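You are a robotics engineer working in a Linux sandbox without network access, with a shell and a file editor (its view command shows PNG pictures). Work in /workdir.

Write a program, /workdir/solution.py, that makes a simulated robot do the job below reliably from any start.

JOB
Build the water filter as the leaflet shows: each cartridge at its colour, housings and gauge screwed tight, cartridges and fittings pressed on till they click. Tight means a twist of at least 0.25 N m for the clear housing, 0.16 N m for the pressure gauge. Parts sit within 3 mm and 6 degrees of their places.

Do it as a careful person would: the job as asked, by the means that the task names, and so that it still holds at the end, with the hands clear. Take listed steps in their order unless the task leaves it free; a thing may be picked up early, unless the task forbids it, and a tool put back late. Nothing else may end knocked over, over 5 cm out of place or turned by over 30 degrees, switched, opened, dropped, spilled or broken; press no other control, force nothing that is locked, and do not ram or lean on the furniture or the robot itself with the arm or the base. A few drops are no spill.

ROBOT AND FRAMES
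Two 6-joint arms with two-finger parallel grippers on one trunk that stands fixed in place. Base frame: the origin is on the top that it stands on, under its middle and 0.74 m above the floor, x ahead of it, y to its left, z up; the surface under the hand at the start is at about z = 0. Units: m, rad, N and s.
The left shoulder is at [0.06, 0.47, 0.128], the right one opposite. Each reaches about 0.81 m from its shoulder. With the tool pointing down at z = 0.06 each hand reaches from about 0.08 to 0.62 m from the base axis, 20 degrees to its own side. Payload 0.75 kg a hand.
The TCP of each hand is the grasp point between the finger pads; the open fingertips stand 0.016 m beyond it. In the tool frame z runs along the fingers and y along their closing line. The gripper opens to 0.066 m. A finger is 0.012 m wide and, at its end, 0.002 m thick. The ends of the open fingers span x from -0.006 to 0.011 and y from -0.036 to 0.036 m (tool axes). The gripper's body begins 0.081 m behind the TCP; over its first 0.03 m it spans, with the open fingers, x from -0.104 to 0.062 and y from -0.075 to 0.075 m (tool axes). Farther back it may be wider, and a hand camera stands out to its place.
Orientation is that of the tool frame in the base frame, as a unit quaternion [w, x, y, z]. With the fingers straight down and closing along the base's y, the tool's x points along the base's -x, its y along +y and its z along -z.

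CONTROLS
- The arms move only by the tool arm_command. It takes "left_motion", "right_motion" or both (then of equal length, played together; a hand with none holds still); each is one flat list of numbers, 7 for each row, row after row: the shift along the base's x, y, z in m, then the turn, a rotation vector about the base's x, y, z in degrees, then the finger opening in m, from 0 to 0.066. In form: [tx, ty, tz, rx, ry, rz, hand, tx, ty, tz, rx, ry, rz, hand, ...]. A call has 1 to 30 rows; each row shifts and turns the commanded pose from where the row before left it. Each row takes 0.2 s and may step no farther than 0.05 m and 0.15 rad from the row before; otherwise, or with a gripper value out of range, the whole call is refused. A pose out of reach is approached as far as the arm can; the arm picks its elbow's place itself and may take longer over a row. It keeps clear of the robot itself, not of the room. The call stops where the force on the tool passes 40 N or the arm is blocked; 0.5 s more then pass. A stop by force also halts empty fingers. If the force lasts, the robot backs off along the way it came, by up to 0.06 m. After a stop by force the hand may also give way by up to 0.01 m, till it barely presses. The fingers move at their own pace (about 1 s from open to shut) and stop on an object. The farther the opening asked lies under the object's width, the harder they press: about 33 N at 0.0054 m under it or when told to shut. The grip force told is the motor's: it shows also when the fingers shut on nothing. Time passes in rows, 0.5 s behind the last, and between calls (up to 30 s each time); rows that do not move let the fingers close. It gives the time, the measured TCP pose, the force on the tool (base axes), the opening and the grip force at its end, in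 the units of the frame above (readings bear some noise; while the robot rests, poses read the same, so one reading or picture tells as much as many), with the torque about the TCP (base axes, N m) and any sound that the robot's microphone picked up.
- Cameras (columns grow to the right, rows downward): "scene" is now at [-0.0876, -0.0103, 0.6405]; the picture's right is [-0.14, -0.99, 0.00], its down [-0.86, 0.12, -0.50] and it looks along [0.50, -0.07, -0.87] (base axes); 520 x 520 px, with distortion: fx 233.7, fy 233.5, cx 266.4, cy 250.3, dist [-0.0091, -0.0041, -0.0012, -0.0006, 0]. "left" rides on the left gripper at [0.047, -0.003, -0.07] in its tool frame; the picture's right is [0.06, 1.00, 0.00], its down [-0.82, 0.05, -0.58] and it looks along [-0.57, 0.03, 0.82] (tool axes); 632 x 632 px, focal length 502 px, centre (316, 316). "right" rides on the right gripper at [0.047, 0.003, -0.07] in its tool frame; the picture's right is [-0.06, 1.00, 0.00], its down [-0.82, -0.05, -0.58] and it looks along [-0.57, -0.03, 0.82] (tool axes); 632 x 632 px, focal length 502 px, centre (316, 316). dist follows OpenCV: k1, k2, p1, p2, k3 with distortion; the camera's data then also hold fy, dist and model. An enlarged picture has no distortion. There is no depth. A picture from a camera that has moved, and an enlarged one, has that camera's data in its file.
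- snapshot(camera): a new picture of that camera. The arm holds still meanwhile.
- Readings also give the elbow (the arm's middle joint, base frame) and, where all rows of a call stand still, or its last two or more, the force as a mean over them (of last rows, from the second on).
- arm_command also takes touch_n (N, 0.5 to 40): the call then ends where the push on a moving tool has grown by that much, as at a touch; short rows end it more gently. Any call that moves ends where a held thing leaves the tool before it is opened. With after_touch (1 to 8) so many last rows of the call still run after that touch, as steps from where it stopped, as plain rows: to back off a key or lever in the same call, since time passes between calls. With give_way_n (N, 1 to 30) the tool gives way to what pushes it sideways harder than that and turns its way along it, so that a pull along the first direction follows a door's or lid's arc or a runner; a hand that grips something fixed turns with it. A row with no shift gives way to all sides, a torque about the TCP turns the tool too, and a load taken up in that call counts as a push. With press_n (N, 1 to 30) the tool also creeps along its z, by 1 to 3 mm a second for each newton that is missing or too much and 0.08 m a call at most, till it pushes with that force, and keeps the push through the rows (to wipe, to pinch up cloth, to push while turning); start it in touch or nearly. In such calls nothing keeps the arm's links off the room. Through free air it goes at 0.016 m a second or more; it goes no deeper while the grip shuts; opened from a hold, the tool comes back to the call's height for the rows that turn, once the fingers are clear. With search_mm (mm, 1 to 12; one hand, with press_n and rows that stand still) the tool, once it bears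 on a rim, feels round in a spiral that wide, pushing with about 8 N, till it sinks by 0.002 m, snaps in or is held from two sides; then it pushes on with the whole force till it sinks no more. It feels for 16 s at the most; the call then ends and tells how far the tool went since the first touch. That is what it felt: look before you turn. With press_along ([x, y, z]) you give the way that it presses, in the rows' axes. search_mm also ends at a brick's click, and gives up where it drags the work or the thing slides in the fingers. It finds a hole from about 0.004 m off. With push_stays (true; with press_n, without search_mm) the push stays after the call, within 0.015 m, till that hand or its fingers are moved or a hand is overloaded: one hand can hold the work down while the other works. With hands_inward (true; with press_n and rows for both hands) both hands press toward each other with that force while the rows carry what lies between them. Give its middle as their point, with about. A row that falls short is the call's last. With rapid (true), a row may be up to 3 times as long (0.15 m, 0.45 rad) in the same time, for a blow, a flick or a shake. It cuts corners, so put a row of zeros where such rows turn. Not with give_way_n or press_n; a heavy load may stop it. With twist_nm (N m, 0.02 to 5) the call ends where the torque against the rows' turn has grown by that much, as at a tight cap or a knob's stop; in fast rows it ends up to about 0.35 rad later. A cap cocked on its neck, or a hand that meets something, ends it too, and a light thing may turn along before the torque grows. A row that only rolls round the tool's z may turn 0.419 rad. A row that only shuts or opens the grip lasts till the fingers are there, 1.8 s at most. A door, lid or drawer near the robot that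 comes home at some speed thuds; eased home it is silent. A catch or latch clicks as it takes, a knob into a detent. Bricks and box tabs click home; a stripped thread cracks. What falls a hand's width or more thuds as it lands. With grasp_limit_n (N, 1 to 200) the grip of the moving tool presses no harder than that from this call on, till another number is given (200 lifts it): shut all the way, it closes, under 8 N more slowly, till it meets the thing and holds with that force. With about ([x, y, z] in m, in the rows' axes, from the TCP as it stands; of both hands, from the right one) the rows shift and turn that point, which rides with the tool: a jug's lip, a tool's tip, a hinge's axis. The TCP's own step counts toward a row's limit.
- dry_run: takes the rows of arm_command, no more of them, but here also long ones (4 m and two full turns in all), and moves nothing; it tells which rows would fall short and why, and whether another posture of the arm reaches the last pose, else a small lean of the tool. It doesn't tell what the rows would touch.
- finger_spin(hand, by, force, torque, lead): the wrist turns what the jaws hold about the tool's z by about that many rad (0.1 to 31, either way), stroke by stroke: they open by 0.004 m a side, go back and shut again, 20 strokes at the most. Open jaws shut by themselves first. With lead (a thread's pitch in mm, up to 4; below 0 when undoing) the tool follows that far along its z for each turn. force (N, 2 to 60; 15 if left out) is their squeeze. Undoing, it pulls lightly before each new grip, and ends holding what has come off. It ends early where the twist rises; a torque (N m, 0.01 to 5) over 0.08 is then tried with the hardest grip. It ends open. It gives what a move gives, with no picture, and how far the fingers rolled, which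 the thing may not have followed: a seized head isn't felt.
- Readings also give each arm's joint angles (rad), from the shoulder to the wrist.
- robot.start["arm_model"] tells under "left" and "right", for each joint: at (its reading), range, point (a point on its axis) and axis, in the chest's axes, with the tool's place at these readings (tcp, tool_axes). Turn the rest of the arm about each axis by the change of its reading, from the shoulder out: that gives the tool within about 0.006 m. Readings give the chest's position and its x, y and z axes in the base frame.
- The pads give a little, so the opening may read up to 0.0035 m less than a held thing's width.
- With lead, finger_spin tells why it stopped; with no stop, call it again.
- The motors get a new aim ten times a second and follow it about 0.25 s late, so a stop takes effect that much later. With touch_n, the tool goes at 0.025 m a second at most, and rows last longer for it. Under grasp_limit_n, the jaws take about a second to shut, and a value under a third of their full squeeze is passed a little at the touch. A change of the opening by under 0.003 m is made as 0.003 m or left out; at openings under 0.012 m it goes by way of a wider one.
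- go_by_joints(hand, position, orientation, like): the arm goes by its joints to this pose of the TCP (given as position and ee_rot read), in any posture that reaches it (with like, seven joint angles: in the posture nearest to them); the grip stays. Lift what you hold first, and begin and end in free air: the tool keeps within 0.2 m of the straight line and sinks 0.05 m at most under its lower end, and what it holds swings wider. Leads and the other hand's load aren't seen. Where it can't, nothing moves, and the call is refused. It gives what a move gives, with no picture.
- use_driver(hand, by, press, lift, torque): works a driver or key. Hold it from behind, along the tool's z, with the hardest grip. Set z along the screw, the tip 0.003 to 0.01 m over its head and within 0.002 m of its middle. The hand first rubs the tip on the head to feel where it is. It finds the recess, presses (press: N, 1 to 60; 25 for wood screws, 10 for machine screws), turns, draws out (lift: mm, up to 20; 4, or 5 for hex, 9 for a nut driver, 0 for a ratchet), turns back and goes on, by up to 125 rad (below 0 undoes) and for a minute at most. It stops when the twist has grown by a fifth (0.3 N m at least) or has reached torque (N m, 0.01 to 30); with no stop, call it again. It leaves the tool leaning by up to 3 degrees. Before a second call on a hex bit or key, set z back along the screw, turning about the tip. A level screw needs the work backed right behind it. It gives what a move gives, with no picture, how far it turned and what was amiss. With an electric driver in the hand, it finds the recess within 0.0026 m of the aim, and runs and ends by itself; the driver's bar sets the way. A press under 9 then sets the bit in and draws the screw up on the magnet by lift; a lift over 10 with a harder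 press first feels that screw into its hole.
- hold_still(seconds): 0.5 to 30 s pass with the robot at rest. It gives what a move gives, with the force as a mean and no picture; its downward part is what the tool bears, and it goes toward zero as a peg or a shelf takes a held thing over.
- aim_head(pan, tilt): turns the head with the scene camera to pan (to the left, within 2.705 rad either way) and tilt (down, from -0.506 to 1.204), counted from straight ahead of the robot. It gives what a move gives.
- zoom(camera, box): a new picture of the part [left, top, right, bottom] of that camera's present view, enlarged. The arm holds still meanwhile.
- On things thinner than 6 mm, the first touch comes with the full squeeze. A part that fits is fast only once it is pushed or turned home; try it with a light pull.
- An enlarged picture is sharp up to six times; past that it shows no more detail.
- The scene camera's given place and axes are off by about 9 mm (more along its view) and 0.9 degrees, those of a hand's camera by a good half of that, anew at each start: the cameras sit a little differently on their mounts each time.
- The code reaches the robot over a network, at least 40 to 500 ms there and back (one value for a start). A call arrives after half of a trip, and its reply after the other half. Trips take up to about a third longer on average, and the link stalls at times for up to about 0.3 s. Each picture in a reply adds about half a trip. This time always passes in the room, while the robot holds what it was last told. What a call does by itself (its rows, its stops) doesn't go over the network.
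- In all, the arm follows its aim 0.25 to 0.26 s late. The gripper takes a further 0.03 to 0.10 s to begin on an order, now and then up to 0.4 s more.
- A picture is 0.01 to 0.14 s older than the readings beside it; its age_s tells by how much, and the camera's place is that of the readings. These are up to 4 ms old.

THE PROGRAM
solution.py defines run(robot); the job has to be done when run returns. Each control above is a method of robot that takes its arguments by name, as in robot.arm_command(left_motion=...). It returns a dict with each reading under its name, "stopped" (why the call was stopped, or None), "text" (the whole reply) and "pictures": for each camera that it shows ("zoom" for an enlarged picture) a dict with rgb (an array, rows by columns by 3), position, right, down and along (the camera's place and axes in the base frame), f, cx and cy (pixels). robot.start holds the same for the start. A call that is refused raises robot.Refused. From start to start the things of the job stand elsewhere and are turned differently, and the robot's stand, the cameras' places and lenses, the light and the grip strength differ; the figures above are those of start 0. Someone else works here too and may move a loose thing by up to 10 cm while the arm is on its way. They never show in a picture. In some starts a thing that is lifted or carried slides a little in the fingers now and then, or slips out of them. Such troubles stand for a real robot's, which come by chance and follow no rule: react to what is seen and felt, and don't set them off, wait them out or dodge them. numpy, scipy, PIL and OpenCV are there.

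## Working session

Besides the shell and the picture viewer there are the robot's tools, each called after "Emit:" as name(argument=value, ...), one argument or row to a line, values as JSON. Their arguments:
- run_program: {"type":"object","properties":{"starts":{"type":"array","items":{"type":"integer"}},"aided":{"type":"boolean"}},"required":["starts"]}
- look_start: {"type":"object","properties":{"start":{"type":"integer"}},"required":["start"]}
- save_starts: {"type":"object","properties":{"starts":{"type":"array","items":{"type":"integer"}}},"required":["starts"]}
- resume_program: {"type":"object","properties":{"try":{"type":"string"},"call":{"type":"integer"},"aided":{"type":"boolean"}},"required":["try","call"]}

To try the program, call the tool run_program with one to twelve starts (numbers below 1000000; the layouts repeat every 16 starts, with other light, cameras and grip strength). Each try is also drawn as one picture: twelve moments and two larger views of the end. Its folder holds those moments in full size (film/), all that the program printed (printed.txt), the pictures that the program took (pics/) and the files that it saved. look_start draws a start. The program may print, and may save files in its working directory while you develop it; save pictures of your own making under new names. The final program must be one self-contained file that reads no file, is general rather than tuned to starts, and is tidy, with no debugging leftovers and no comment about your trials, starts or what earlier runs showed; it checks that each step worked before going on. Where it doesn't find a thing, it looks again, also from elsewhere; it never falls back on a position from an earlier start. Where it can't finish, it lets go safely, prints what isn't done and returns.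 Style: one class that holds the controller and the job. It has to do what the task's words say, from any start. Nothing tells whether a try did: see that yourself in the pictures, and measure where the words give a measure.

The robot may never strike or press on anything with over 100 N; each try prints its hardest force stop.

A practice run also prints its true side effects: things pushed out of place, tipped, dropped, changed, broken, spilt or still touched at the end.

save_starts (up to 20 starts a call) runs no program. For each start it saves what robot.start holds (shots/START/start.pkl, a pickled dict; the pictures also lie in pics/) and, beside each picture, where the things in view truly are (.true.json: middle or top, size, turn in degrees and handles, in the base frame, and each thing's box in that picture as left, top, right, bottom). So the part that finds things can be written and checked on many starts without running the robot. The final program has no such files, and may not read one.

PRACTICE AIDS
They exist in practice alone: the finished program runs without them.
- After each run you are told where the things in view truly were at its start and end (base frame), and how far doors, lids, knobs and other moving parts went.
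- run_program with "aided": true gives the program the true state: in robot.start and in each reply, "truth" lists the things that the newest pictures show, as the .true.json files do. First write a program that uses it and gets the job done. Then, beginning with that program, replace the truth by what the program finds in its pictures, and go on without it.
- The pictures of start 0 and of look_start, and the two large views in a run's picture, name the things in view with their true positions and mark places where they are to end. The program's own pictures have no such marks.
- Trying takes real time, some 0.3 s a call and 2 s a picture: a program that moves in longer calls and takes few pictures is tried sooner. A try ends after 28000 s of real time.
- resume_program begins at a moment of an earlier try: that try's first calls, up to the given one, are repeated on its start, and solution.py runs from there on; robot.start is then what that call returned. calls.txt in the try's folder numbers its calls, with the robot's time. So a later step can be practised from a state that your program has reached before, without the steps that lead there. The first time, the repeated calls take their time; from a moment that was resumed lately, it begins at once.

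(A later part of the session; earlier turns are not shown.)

```bash
cd /workdir; ls; wc -l src/*.py; cat src/a_geometry.py src/b_models.py src/c_vision.py
```

```text
dev
pics
runs
shots
solution.py
src
start0
  231 src/a_geometry.py
  144 src/b_models.py
  257 src/c_vision.py
  132 src/d_arm.py
  286 src/e_seeing.py
  160 src/f_planning.py
  274 src/g_job.py
 1484 total
"""Builds the three-stage water filter with both arms.

The head camera finds the base and the parts, and each arm calibrates itself against the base with its hand
camera. Every part is then looked at closely, gripped, looked at again in the fingers, mounted and checked.
"""
import itertools
import re
from contextlib import suppress
from types import SimpleNamespace

import cv2
import numpy as np
from scipy.ndimage import map_coordinates, maximum_filter
from scipy.optimize import least_squares
from scipy.spatial.transform import Rotation

rad, norm = np.radians, np.linalg.norm
X, Y, Z = np.eye(3)


# ---------------------------------------------------------------- geometry (poses are 4 x 4, or stacks of them)

def turn(vector):
    return Rotation.from_rotvec(np.reshape(vector, (-1, 3))).as_matrix().reshape(np.shape(vector) + (3,))


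def about(axis, angle):
    return turn(np.multiply.outer(angle, axis))


def pose(position=(0, 0, 0), axes=np.eye(3)):
    T = np.zeros(np.broadcast_shapes(np.shape(position)[:-1], axes.shape[:-2]) + (4, 4))
    T[..., :3, :3], T[..., :3, 3], T[..., 3, 3] = axes, position, 1
    return T


def origin(T):
    return T[..., :3, 3]


def inv(T):
    return np.linalg.inv(T)


def place(T, points):
    """Points of a frame in the frame's parent."""
    return points @ np.swapaxes(T[..., :3, :3], -1, -2) + T[..., None, :3, 3]


def shifted(T, shift):
    return pose(origin(T) + shift, T[..., :3, :3])


def spun(T, angle):
    return T @ pose(axes=about(Z, angle))


def nudged(T, steps, frame=None):
    """T shifted and turned by each row of steps, in this frame or else in the parent's axes at T's origin."""
    frame, steps = pose(origin(T)) if frame is None else frame, np.asarray(steps, float)
    return frame @ pose(steps[..., :3], turn(steps[..., 3:])) @ (inv(frame) @ T)


def heading(vector):
    return np.arctan2(vector[..., 1], vector[..., 0])


def lean(T):
    return np.arccos(np.clip(T[..., 2, 2], -1, 1))


def ramp(value, low, high):
    return np.clip((value - low) / (high - low), 0, 1)


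def circle(radius, z=0.0, count=8):
    a = np.arange(count) * 2 * np.pi / count
    return np.c_[radius * np.cos(a), radius * np.sin(a), np.full(count, z)]


def grid(*axes):
    return np.stack(np.meshgrid(*axes, indexing='ij'), -1).reshape(-1, len(axes)).astype(float)


# A shape is an array of cone frustums, one a row: end a, end b, radius at a, radius at b, bore.

def lathe(*sections, at=(0, 0), bore=0):
    """Upright frustums from (z0, z1, r0[, r1]) in mm."""
    return np.array([[*at, s[0], *at, s[1], s[2], s[-1], bore] for s in sections]) / 1000


def pipe(points, radius):
    """Cylinders along a line of points in mm."""
    return np.array([[*a, *b, radius, radius, 0] for a, b in zip(points, points[1:])]) / 1000


def moved(T, shape):
    return np.c_[place(T, shape[:, :3]), place(T, shape[:, 3:6]), shape[:, 6:]]


def skin(frustum):
    """Points on the side of a frustum."""
    a, b, (ra, rb, _) = frustum.reshape(3, 3)
    out = circle(1, count=int(np.clip(600 * ra, 6, 16))) @ np.linalg.svd([b - a])[2][[1, 2, 0]]
    return np.linspace(a + ra * out, b + rb * out, 2 + int(norm(b - a) / 0.025)).reshape(-1, 3)


def gap_to_shape(points, shape):
    """Signed distance from each point to the shape."""
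    length = norm(shape[:, 3:6] - shape[:, :3], axis=1)
    d = points[..., None, :] - shape[:, :3]
    along = np.einsum('...ij,ij->...i', d, shape[:, 3:6] - shape[:, :3]) / length
    off = np.sqrt(np.maximum(np.einsum('...i,...i', d, d) - along ** 2, 0))
    side = off - shape[:, 6] - (shape[:, 7] - shape[:, 6]) * np.clip(along / length, 0, 1)
    side = np.maximum(side, np.where(shape[:, 8] > 0, shape[:, 8] - off, -1))
    end = np.maximum(-along, along - length)
    return (np.hypot(np.maximum(side, 0), np.maximum(end, 0)) + np.minimum(np.maximum(side, end), 0)).min(-1)


def gap_to_box(points, T, half):
    """Signed distance from each point to a box that stands on the frame T."""
    d = abs(place(inv(T), points) - half * Z) - half
    return norm(np.maximum(d, 0), axis=-1) + np.minimum(d.max(-1), 0)


# ---------------------------------------------------------------- the arms

UPPER_ARM, CRANK, FOREARM, WRIST = np.hypot(0.06, 0.3), np.arctan2(0.06, 0.3), 0.3, 0.1997
REACH = 0.599
LIMITS = rad([[-150, -95, 5, -110, 12, -166], [150, 66, 165, 110, 121, 166]])
PLAY = rad([0.11, 0.66, 0.25, 0.1, 0.12, 0.09])
WIDEST, TIP, PAD = 0.066, 0.016, 0.003
FINGERTIPS, CAMERA, CAMERA_AXIS = np.array([[PAD, 0, TIP], [0.047, 0, -0.07], [-0.57, 0, 0.82]])


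def elbow_of(arm, q):
    R = arm.stand[:3, :3] @ about(Z, arm.side * q[..., 0]) @ about(Y, q[..., 1] + CRANK)
    return origin(arm.stand) + UPPER_ARM * R[..., 2]


def forward(arm, q):
    forearm = arm.stand[:3, :3] @ about(Z, arm.side * q[..., 0]) @ about(Y, q[..., 1] + q[..., 2])
    R = forearm @ about(Z, arm.side * q[..., 3]) @ about(Y, q[..., 4]) @ about(Z, arm.side * q[..., 5])
    return pose(elbow_of(arm, q) + FOREARM * forearm[..., 2] + WRIST * R[..., 2], R)


def wrist_of(T):
    return origin(T) - WRIST * T[..., :3, 2]


def inverse(arm, T):
    T = inv(arm.stand) @ T
    w = wrist_of(T)
    bend = np.arccos(np.clip(((w * w).sum(-1) - UPPER_ARM ** 2 - FOREARM ** 2) / (2 * UPPER_ARM * FOREARM), -1, 0.9995))
    rise = (np.arctan2(norm(w[..., :2], axis=-1), w[..., 2])
            - np.arctan2(FOREARM * np.sin(bend), UPPER_ARM + FOREARM * np.cos(bend)))
    M = np.swapaxes(about(Z, heading(w)) @ about(Y, rise + bend), -1, -2) @ T[..., :3, :3]
    return np.stack([arm.side * heading(w), rise - CRANK, bend + CRANK, arm.side * heading(M[..., 2]),
                     lean(M), arm.side * np.arctan2(M[..., 2, 1], -M[..., 2, 0])], -1)


def stretch(arm, T):
    return norm(wrist_of(T) - origin(arm.stand), axis=-1)


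def reaches(arm, T):
    q = inverse(arm, T)
    return (stretch(arm, T) <= REACH) & ((q >= LIMITS[0]) & (q <= LIMITS[1])).all(-1)


def drawn_in(arm, T):
    """The tool pose leaned as far as the wrist's range demands, and moved level toward the shoulder into reach."""
    T = pose(origin(T), forward(arm, np.minimum(inverse(arm, T), [4, 4, 4, 4, LIMITS[1, 4] - 0.01, 4]))[:3, :3])
    w = wrist_of(T) - origin(arm.stand)
    room = np.sqrt(max((REACH - 0.001) ** 2 - w[2] ** 2, 0.01))
    return shifted(T, w * [1, 1, 0] * min(room / norm(w[:2]) - 1, 0))


def joint_path(arm, q, goals, step):
    """Joint angles from q on, along straight lines of the TCP through the goals."""
    path = np.array([q])
    for goal in goals:
        q, end = path[-1], inverse(arm, goal)
        start = origin(forward(arm, q))
        count = int(np.ceil(max(norm(origin(goal) - start) / step, abs(end - q).max() / min(6 * step, 0.13), 1e-3)))
        axes = forward(arm, np.linspace(q, end, count + 1))[:, :3, :3]
        path = np.vstack([path, inverse(arm, pose(np.linspace(start, origin(goal), count + 1), axes))[1:]])
    return path


def rows_through(aims, step):
    """Rows of shifts and turns through these poses, no longer than about step, that slow down at the end."""
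    legs = np.c_[np.diff(origin(aims), axis=0), Rotation.from_matrix(aims[1:, :3, :3] @ inv(aims[:-1, :3, :3])).as_rotvec()]
    counts = np.maximum(norm(legs[:, :3], axis=1) / (1.2 * step), norm(legs[:, 3:], axis=1) / min(7 * step, 0.148))
    counts = np.ceil(counts + 1e-9).astype(int)
    rows = np.repeat(legs * [1, 1, 1, *np.degrees([1, 1, 1])] / counts[:, None], counts, 0)
    while norm(rows[-1, :3]) > 0.1 * step + 0.0005:
        rows = np.vstack([rows[:-1], np.outer([0.6, 0.4], rows[-1])])
    return rows


def tool_pose(position, yaw, tilt=0.0):
    """Fingers down, closing across yaw, their tips leaning toward yaw by tilt."""
    return pose(position, about(Z, yaw) @ about(Y, np.pi - tilt))


def backed(T, distance):
    return shifted(T, -np.asarray(distance)[..., None] * T[..., :3, 2])


def bearing(arm, position):
    return heading(position - origin(arm.stand))


def finger_points(opening, side, spacing=15):
    """Points on one finger, in the tool frame."""
    back = np.linspace(-16, 75, 1 + int(91 / spacing))
    width = np.interp(back, [-16, 0, 20, 45, 55], [7, 12, 18, 26, 20])
    faces = zip(np.interp(back, [0, 55], [0, 6]), np.interp(back, [-16, 0, 20, 40, 55], [3, 9, 19, 27, 30]))
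    return np.array([[x * w + 2.5 * (b < 10), side * (500 * opening + y), -b] for b, w, face in zip(back, width, faces)
                     for x in np.linspace(-1, 1, int(45 / spacing)) for y in face]) / 1000


PALM = np.vstack([grid([-22, 0, 22], np.linspace(-76, 76, 9), [-75]), grid([-22, 22], [-76, -38, 38, 76], [-100]),
                  grid([-35, 35], [-20, 0, 20], [-75]), grid([40, 62], [-12, 12], [-70, -95]),
                  grid([-110, -85, -60], [-30, 0, 30], [-95, -140]),
                  circle(35, -130), circle(35, -170), circle(35, -210)]) / 1000


def hand_points(opening, spacing=15):
    return np.vstack([finger_points(opening, 1, spacing), finger_points(opening, -1, spacing), PALM])


# ---------------------------------------------------------------- the parts (mm; z up from each one's foot)

YAWS = rad(np.arange(0, 360, 15))
TILTS = rad([0, 8, -8, 16, -16, 24, -24, 32, -32, 45, -45])


def model(shape, marks, rims=None, lines=np.zeros((0, 6))):
    """Marks are (colour, weight, points); rims tell which ends of each frustum show as an edge."""
    return SimpleNamespace(shape=shape, lines=lines, rims=rims or [(1, 1)] * len(shape),
                           marks=[(tint, weight, np.array(points) / 1000) for tint, weight, points in marks],
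                           skin=np.vstack([lines[:, :3], *map(skin, shape)]))


def part_model(shape, marks, rims, width, grips, steepest, wall=0, **edges):
    """A part and its grasps, by grip and yaw. A grip is (height of the pads, height of the fingertips' lowest corner);
    width is what the fingers close on, at the wall's radius if they pinch one; steepest is their tilt in mounting."""
    part = model(shape, marks, rims, **edges)
    part.round, part.height = not shape[:, [0, 1, 3, 4]].any(), part.skin[:, 2].max()
    part.width, part.opening, part.steepest = width / 1000, min((width + (14 if wall else 24)) / 1000, WIDEST), rad(steepest)
    ranks, pads, tips, walls, part.tilts = np.array(
        [(rank, *grip, side, tilt) for rank, grip in enumerate(np.array(grips) / 1000)
         for side in sorted({wall / 1000, -wall / 1000}) for tilt in TILTS]).T
    depth = (pads - tips - 0.007 * abs(np.sin(part.tilts))) / np.cos(part.tilts)
    pinch = np.c_[0 * pads, walls, pads]
    held = backed(tool_pose(pinch, 0, part.tilts), TIP - np.clip(depth, 0.001, 0.02)) @ pose(-PAD * X)
    part.grasps = spun(np.eye(4), YAWS) @ held[:, None]
    top = -(place(inv(held), part.skin)[..., 2]).min(1)
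    part.standoffs = np.maximum(top + TIP + 0.022, 0.05)
    shut, wide = hand_points(part.width, 9), hand_points(part.opening, 9)
    probes = np.vstack([shut[shut[:, 2] < -0.004], *[wide - back * Z for back in (0.0, 0.015, 0.03, 0.045)]])
    probes = place(part.grasps[:, :1] if part.round else part.grasps, probes)
    brushing = 0 if part.round else 3 * ramp(gap_to_shape(probes, shape[shape[:, 3] > 0]).min(-1), 0.005, 0)
    tilts = np.degrees(part.tilts)[:, None]
    part.costs = np.where(gap_to_shape(probes, shape).min(-1) > 0.0005,
                          (tilts / 16) ** 2 + 0.1 * (tilts < 0) + 0.5 * ranks[:, None] + brushing, np.inf)
    return part


def axis_points(*heights):
    return [(0, 0, z) for z in heights]


def edge_line(corners, spacing):
    """Points and directions along a line of corners; such an edge shows to an eye on the left of its direction."""
    corners = np.array(corners) / 1000
    return np.array([[*a + (b - a) * t, *(b - a) / norm(b - a)] for a, b in zip(corners, corners[1:])
                     for t in np.linspace(0, 1, int(1000 * norm(b - a) / spacing))[1:-1]])


def border(x, y, z):
    return [(x, y, z), (-x, y, z), (-x, -y, z), (x, -y, z), (x, y, z)]


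def cartridge(tint):
    return part_model(lathe((0, 86.2, 18), (86.2, 88, 18, 16.4)),
                      [(tint, 1, axis_points(10, 25, 40, 55)), (tint, 1, circle(11, 88)), (tint, -1, circle(25, 88))],
                      [(1, 0), (1, 1)], width=36, grips=[(52, 40), (72, 60)], steepest=17)


NECK = [(x, 0, z) for x, z in [(0, 34.4), (0, 110), (2.5, 120), (7.5, 127.5), (15.5, 133), (25, 136), (36, 136.8),
                               (47, 135), (56.5, 128.5), (62, 118.5), (63, 108), (63, 98)]]
PARTS = {
    'housing': part_model(
        lathe((0, 18.5, 27.5), (18.5, 110, 26.4), (110, 124.5, 27.5), (124.5, 128, 27.5, 24)),
        [('white', 1, circle(20, 128)), ('white', -1, circle(45, 128))],
        [(1, 1), (0, 0), (1, 0), (1, 0)], width=54, grips=[(116, 104), (92, 80)], steepest=25),
    'green cartridge': cartridge('green'),
    'black cartridge': cartridge('black'),
    'ring': part_model(
        lathe((0, 6, 28.45), bore=22.05), [('red', 1, circle(25.5, 4, 16)), ('red', -1, circle(10, 4))],
        [(1, 1)], width=6.2, grips=[(3, 0.8)], steepest=33, wall=25.3),
    'knob': part_model(
        lathe((0, 13, 11.5), (13, 24.5, 16.9), (24.5, 27, 16.9, 15)),
        [('blue', 1, circle(11, 27)), ('blue', -1, circle(26, 22))],
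        [(1, 0), (1, 0), (0, 0)], width=33, grips=[(19, 10)], steepest=25,
        lines=np.c_[circle(0.0163, 0.0248, 36), np.cross(Z, circle(1, count=36))]),
    'wheel': part_model(
        lathe((0, 11.7, 15), (11.7, 13, 15, 13.9)), [('yellow', 1, circle(7, 13)), ('yellow', -1, circle(23, 10))],
        [(1, 0), (1, 1)], width=30, grips=[(8, 3)], steepest=17),
    'gauge': part_model(
        lathe((0, 14, 10.5), (14, 32, 20), (32, 34, 20, 17.3)), [('white', 1, circle(10, 34)), ('white', -1, circle(23, 34))],
        [(1, 0), (1, 0), (1, 1)], width=40, grips=[(24, 14)], steepest=9),
    'white cartridge': cartridge('white'),
    'elbow': part_model(
        np.vstack([lathe((0, 15, 12.5), (15, 31.7, 10.6), (31.7, 35.8, 10.6, 6.5)),
                   pipe([(5, 0, 25), (23.8, 0, 25)], 8.6), pipe([(23.8, 0, 25), (27.8, 0, 25)], 6.8)]),
        [('grey', 1, circle(6, 34)), ('grey', 0.5, axis_points(8, 20)), ('grey', -1, circle(38, 20))],
        [(1, 1), (0, 0), (1, 1), (0, 1), (0, 1)], width=25, grips=[(11, 4)], steepest=17),
    'spout': part_model(
        np.vstack([lathe((0, 28.7, 16), (28.7, 34.4, 16, 11)), pipe(NECK, 4)]),
        [('grey', 1, circle(9, 34)), ('grey', -1, circle(26, 30))],
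        [(1, 0), (1, 1)] + [(0, 0)] * 10 + [(0, 1)], width=8, grips=[(88, 72), (60, 48)], steepest=9),
}

PLATE = np.array([0.07, 0.19, 0.0165])
SOCKETS = [(20, 82), (20, 0), (20, -82)]
STUDS = {'gauge': (-38, 152, 4.1, 44.8), 'elbow': (35, 158, 4.7, 45.5), 'wheel': (-46, 0, 3, 39.3),
         'knob': (-38, -152, 3.9, 45.5), 'spout': (35, -158, 5.8, 45.7)}
< truncated lines 349-365 >
...grey', 2, grid([4, 12], np.arange(15, 380, 20), [4])),
                                   ('wood', 2, grid([-5, -12], np.arange(15, 380, 20), [0])),
                                   ('grey', 1, grid(np.arange(20, 160, 20), [6, 14], [0])),
                                   ('wood', 1, grid(np.arange(20, 160, 20), [-6, -14], [0]))])


def seat(kind, at, home, entry, yaw=0):
    """A place on the base: the height of the part's foot when it is home, and when it first meets its guide."""
    return SimpleNamespace(kind=kind, T=spun(pose(np.array([*at[:2], home]) / 1000), rad(yaw)), entry=(entry - home) / 1000)


STEPS = ([seat(kind, STUDS[kind], 33, STUDS[kind][3]) for kind in ('gauge', 'knob', 'wheel')]
         + [seat('elbow', STUDS['elbow'], 33, STUDS['elbow'][3], yaw=90)]
         + [seat('ring', at, 33, 53) for at in SOCKETS]
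         + [seat(colour + ' cartridge', at, 53, 68.2) for colour, at in zip(('white', 'black', 'green'), SOCKETS)]
         + [seat('housing', SOCKETS[i], 39, 141) for i in (1, 0, 2)]
         + [seat('spout', STUDS['spout'], 33, STUDS['spout'][3], yaw=-90)])
# The twist to reach, with room for the wrist's friction, and the heights of the fingertips for turning.
THREADS = {'gauge': SimpleNamespace(twist=0.36, tips=[0.014]),
           'housing': SimpleNamespace(twist=0.5, tips=[0.104, 0.09, 0.078, 0.066])}

MAST = np.vstack([lathe((0, 75, 52)), pipe([(0, 0, 60), (-30, 0, 260), (-80, 0, 600)], 42)])
TURRET = lathe((-128, -108, 110), (-108, 90, 70))
REST_HEIGHT, CHAMFER = 0.012, 0.001
HOVER = 0.016
RELAY_COST = 3
PUSH = 25
STROKE = rad(162)


# ---------------------------------------------------------------- pictures

def blur(image, sigma):
    return cv2.GaussianBlur(image, (0, 0), sigma)


def wood_colour(rgb):
    sample = rgb[::4, ::4].reshape(-1, 3) + 6.0
    r, g, b = sample.T
    wood = sample[(r > 1.05 * g) & (r < 1.8 * g) & (g > 1.2 * b) & (g < 2.8 * b) & (g > 30)]
    return np.median(wood, 0) if len(wood) > 300 else np.array([135, 100, 60])


def tints(rgb, wood):
    """How much each pixel looks like each colour, with the wooden top as the colour reference."""
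    r, g, b = np.moveaxis((blur(rgb, 1) + 6) / wood * [1.35, 1, 0.6], 2, 0).astype('f4')
    green, blue = ramp(g / np.maximum(r, b), 1.1, 1.28), ramp(b / np.maximum(r, g), 1.08, 1.25)
    grey = ramp(b / r, 0.52, 0.66) * ramp(r / g, 1.33, 1.22) * (1 - green) * (1 - blue)
    return dict(red=ramp(r / g, 1.7, 2.2), green=green, blue=blue * ramp(b, 0.3, 0.55), grey=grey, white=grey * ramp(g, 0.9, 1.5),
                wood=ramp(b / r, 0.66, 0.52) * ramp(r / g, 1.1, 1.2) * ramp(r / g, 2.2, 1.7),
                black=np.maximum(grey * ramp(g, 1.1, 0.75), ramp(g, 0.5, 0.3)),
                yellow=ramp(g * g / b, 2.3, 3.4) * ramp(g / b, 1.8, 2.1) * ramp(r / g, 1.6, 1.4))


def fill_flutes(rgb, blue):
    """Paints over the knob's flutes, which leaves it the outline of a plain cylinder."""
    mask = cv2.morphologyEx((blue > 0.95).astype('u1'), cv2.MORPH_OPEN, np.ones((5, 5), 'u1'))
    for contour in cv2.findContours(mask, cv2.RETR_EXTERNAL, cv2.CHAIN_APPROX_SIMPLE)[0]:
        cv2.fillConvexPoly(rgb, cv2.convexHull(contour), cv2.mean(rgb, mask))


def make_view(picture, wood=None):
    rgb = picture['rgb'].astype('f4')
    wood = wood_colour(rgb) if wood is None else wood
    colours = tints(rgb, wood)
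    fill_flutes(rgb, colours['blue'])
    u, _, v = np.linalg.svd(np.c_[picture['right'], picture['down'], picture['along']])
    shade = np.log(blur(rgb, 0.7) + 25)
    gx, gy = cv2.Sobel(shade, -1, 1, 0) / 8, cv2.Sobel(shade, -1, 0, 1) / 8
    return SimpleNamespace(T=pose(picture['position'], u @ v), f=picture['f'], shade=shade, wood=wood, tints=colours,
                           grains={}, centre=np.array([picture['cx'], picture['cy']]), open=np.ones(rgb.shape[:2], 'u1'),
                           tensor=np.stack([gx * gx - gy * gy, 2 * gx * gy, gx * gx + gy * gy], -1).sum(2))


def project(view, points, camera=None):
    p = place(inv(view.T if camera is None else camera), points)
    return p[..., :2] / np.maximum(p[..., 2:], 1e-3) * view.f + view.centre


def pick(view, image, pixels):
    """The image's values at these pixels, and which of them the view shows."""
    height, width = view.open.shape
    u, v = np.rint(pixels[..., 0]).astype(int), np.rint(pixels[..., 1]).astype(int)
    inside = (u > 1) & (u < width - 2) & (v > 1) & (v < height - 2)
    u, v = u.clip(0, width - 1), v.clip(0, height - 1)
    return image[v, u], inside & (view.open[v, u] > 0)


def in_sight(points, eye, shape):
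    way = (eye - points) / norm(eye - points, axis=1)[:, None]
    probes = points[:, None] + np.geomspace(0.001, 0.16, 22)[:, None] * way[:, None]
    ends, radii = shape[:, :6].reshape(-1, 2, 3), shape[:, 6:8].max(1)[:, None]
    near = ((ends.max(1) + radii > probes.min((0, 1))) & (ends.min(1) - radii < probes.max((0, 1)))).all(1)
    return gap_to_shape(probes, shape[near]).min(1) > -0.0002 if near.any() else np.ones(len(points), bool)


def outline(model, eye, others=None):
    """Points and directions of the edges that a model shows to an eye, all in the model's frame."""
    lines = model.lines[(np.cross(Z, model.lines[:, 3:]) * (eye - model.lines[:, :3])).sum(1) > 0]
    points, ways = [lines[:, :3]], [lines[:, 3:]]
    for (*ends, ra, rb, bore), rims in zip(model.shape, model.rims):
        a, b = np.reshape(ends, (2, 3))
        length = norm(b - a)
        axis = (b - a) / length
        front = eye - a - (eye - a) @ axis * axis
        distance = norm(front)
        front, beside = front / distance, np.cross(axis, front / distance)
        if bore:
            out = circle(1, count=64)
            section = np.array([(r + i * CHAMFER * side, z + (1 - i) * CHAMFER * up) for i in (0, 1)
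                                for r, side in ((ra, -1), (bore, 1)) for z, up in ((0, 1), (length, -1))])
            corners = a + section[:, :1, None] * out + section[:, 1:, None] * Z
            aside = ((corners - eye) * np.cross(np.cross(Z, out), corners.mean(0) - eye)).sum(-1)
            points += [corners[k, np.arange(len(out))] for k in (aside.argmin(0), aside.argmax(0))]
            ways += [np.cross(Z, out)] * 2
            continue
        for centre, radius in itertools.compress([(a, ra), (b, rb)], rims):
            out = circle(1, count=int(np.clip(radius * 2200, 12, 48))) @ [front, beside, axis]
            points.append(centre + radius * out)
            ways.append(np.cross(axis, out))
        graze = (ra + (rb - ra) * ((eye - a) @ axis) / length) / distance
        if abs(graze) < 0.95:
            count = int(np.ceil(length / 0.004))
            for side in (-1, 1):
                out = graze * front + side * np.sqrt(1 - graze ** 2) * beside
                run = b - a + (rb - ra) * out
                points.append(a + ra * out + np.outer((np.arange(count) + 0.5) / count, run))
                ways.append(np.tile(run / norm(run), (count, 1)))
    points, ways = np.vstack(points), np.vstack(ways)
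    solids = model.shape[model.shape[:, 8] == 0]
    seen = in_sight(points, eye, solids if others is None else np.vstack([solids, others]))
    return points[seen], ways[seen]


def edges_of(view, model, T, others=None):
    back = inv(T)
    return outline(model, place(back, view.T[:3, 3])[0], None if others is None else moved(back, others))


def across(view, points, ways):
    """Where edge points show in the picture, and the edges' normals there."""
    pixels = project(view, points)
    way = project(view, points + 1e-4 * ways) - pixels
    return pixels, way[..., ::-1] * [1, -1] / np.maximum(norm(way, axis=-1, keepdims=True), 1e-9)


def edge_score(view, edges, poses, sigma):
    """For each pose, from -1 to 1: how well the picture's edges run along the model's."""
    sigma = 2 ** (round(2 * np.log2(sigma)) / 2)
    if sigma not in view.grains:
        tensor = blur(view.tensor, sigma)
        view.grains[sigma] = tensor[..., :2] / (tensor[..., 2:] + 0.002 / sigma)
    points, ways = edges
    pixels, n = across(view, place(poses, points), ways @ np.swapaxes(poses[..., :3, :3], -1, -2))
    found, shown = pick(view, view.grains[sigma], pixels)
    agree = found[..., 0] * (n[..., 0] ** 2 - n[..., 1] ** 2) + found[..., 1] * 2 * n[..., 0] * n[..., 1]
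    return (agree * shown).sum(-1) / np.maximum(shown.sum(-1), np.clip(len(points) / 4, 12, 35))


def colour_score(view, model, poses):
    """For each pose, up to 1: how well the picture's colours match the model's."""
    total = weights = 0
    for tint, weight, points in model.marks:
        found, shown = pick(view, view.tints[tint], project(view, place(poses, points)))
        total = total + weight * (found * shown).mean(-1)
        weights = weights + max(weight, 0) * np.maximum(shown.mean(-1), 0.4)
    return total / weights if model.marks else 1


def score(view, model, poses, sigma=1, others=None):
    """For each of several poses that lie close together, up to 1: how well the picture shows the model there."""
    edges = edges_of(view, model, poses[len(poses) // 2], others)
    return edge_score(view, edges, poses, sigma) + 0.5 * colour_score(view, model, poses) - 0.5


def pixel_size(view, T):
    return norm(origin(T) - origin(view.T)) / view.f


def search(view, model, T, spans, frame=None, others=None):
    """The pose within spans of T (three shifts, three turns) that matches the view best, and its score."""
    spans, pixel = np.array(spans, float), pixel_size(view, T)
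    pivot = origin(T if frame is None else frame)
    lever = np.r_[1, 1, 1, [norm(place(T, model.skin) - pivot, axis=1).max()] * 3]
    step = 1.5 * pixel
    while np.prod(2 * np.ceil(spans * lever / step) + 1) > 3000:
        step *= 1.2
    while True:
        counts = np.ceil(spans * lever / step).astype(int)
        shares = grid(*[np.arange(-n, n + 1) / max(n, 1) for n in counts])
        poses = nudged(T, shares * spans, frame)
        scores = score(view, model, poses, max(0.5 * step / pixel, 1), others)
        T = poses[(scores - 0.02 * norm(shares, axis=1)).argmax()]
        if step < 1.6 * pixel:
            return T, scores.max()
        spans, step = np.minimum(spans, 1.2 * step / lever), max(step / 2.5, 1.5 * pixel)


def match(view, model, T, width, others=None):
    """The model's edge points that have a picture edge within width pixels, with its place and normal."""
    points, ways = edges_of(view, model, T, others)
    pixels, n = across(view, place(T, points), ways @ T[:3, :3].T)
    offsets = np.arange(-width - 1, width + 1.1, 0.5)
    probes = pixels[:, None] + offsets[:, None] * n[:, None]
    values = np.stack([map_coordinates(view.shade[..., c], probes.T[::-1], order=1, mode='nearest').T
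                       for c in range(3)], -1)
    slope = norm(values[:, 2:] - values[:, :-2], axis=-1)
    peak = (slope[:, 1:-1] >= slope[:, :-2]) & (slope[:, 1:-1] > slope[:, 2:])
    k = (peak * slope[:, 1:-1] * np.exp(-(offsets[2:-2] / (width + 0.5)) ** 2)).argmax(1)
    rows = np.arange(len(k))
    low, top, high = (slope[rows, k + i] for i in range(3))
    offset = offsets[k + 2] + 0.25 * (low - high) / np.minimum(low - 2 * top + high, -1e-6)
    good = peak[rows, k] & (top > 0.03) & pick(view, view.open, probes)[1].all(1)
    return points[good], (pixels + offset[:, None] * n)[good], n[good]


def misfit(view, matches, T, camera=None):
    points, pixels, normals = matches
    return ((project(view, place(T, points), camera) - pixels) * normals).sum(1)


def refine(view, model, T, spreads, frame=None, others=None, widths=(4, 3, 2)):
    """T moved onto the picture's edges; spreads tell how far it may be off in each of the six ways."""
    spreads, x = np.array(spreads, float), np.zeros(6)
    for width in widths:
        points, pixels, normals = match(view, model, nudged(T, x * spreads, frame), width, others)
        for _ in range(4):
            poses = nudged(T, (x + 0.01 * np.eye(7, 6)) * spreads, frame)
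            errors = ((project(view, place(poses, points)) - pixels) * normals).sum(-1)
            slopes = (errors[:6] - errors[6]) / 0.01
            weighted = slopes / (1 + (3 * errors[6] / width) ** 2) / (1 + len(points) / 30) * (3 / width) ** 2
            x -= np.linalg.solve(weighted @ slopes.T + np.eye(6), weighted @ errors[6] + x)
    return nudged(T, x * spreads, frame)


def fit(view, model, T, ranges, spreads, frame=None, others=None):
    """The best match, and its score, within ever wider ranges of T; a good match ends the search."""
    best = None, -np.inf
    for spans in ranges:
        found, _ = search(view, model, T, spans, frame, others)
        found = refine(view, model, found, spreads, frame, others, widths=(8, 5, 3, 2))
        quality = score(view, model, found[None], max(0.0002 / pixel_size(view, T), 1), others)[0]
        if quality > best[1] + 0.04:
            best = found, quality
        if quality > 0.55:
            break
    return best


def cover(mask, pixels):
    cv2.fillConvexPoly(mask, cv2.convexHull(np.rint(pixels).clip(-5000, 5000).astype('i4')), 1)


def explain(view, bodies, tints=('white', 'grey', 'black')):
    """Takes the plain colours of known convex bodies out of the view, so that they pass for nothing else."""
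    mask = np.zeros_like(view.open)
    for points in bodies:
        if place(inv(view.T), points)[:, 2].min() > 0.03:
            cover(mask, project(view, points))
    for tint in tints:
        view.tints[tint] = view.tints[tint] * (1 - cv2.dilate(mask, np.ones((5, 5), 'u1')))


def spot(view, part, spots, peaks, others):
    """Upright poses, with their scores, where the view shows a part; spots is a map of places, NaN where none can be."""
    free = ~np.isnan(spots[..., 0])
    colour = colour_score(view, part, pose(spots[free]))
    free[free] = colour > 0.1
    if not free.any():
        return []
    poses = spun(pose(spots[free]), heading(origin(view.T) - spots[free]))
    core = np.flatnonzero(~part.shape[:, [0, 1, 3, 4]].any(1))
    edges = outline(model(part.shape[core], [], [part.rims[i] for i in core]), np.array([0.4, 0, 0.6]))
    rough = np.full(free.shape, -1.0)
    rough[free] = 0.5 * colour[colour > 0.1] + edge_score(view, edges, poses, 0.002 / pixel_size(view, poses[len(poses) // 2]))
    tops = np.flatnonzero((rough == maximum_filter(rough, 7))[free])
    found = []
    for T in poses[tops[np.argsort(-rough[free][tops])[:peaks]]]:
        if not part.round:
            tries = nudged(T, grid(*[np.linspace(-0.008, 0.008, 9)] * 2, *[[0]] * 4))
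            tries = [spun(tries, yaw) for yaw in np.arange(0, 6.28, 0.21)]
            T = np.concatenate(tries)[np.argmax([score(view, part, t, max(0.0012 / pixel_size(view, T), 1)) for t in tries])]
        spans = [0.006, 0.006, 0, 0, 0, 0] if part.round else [0.003, 0.003, 0, 0, 0, 0.15]
        found.append(search(view, part, T, spans, others=others))
    return found
```

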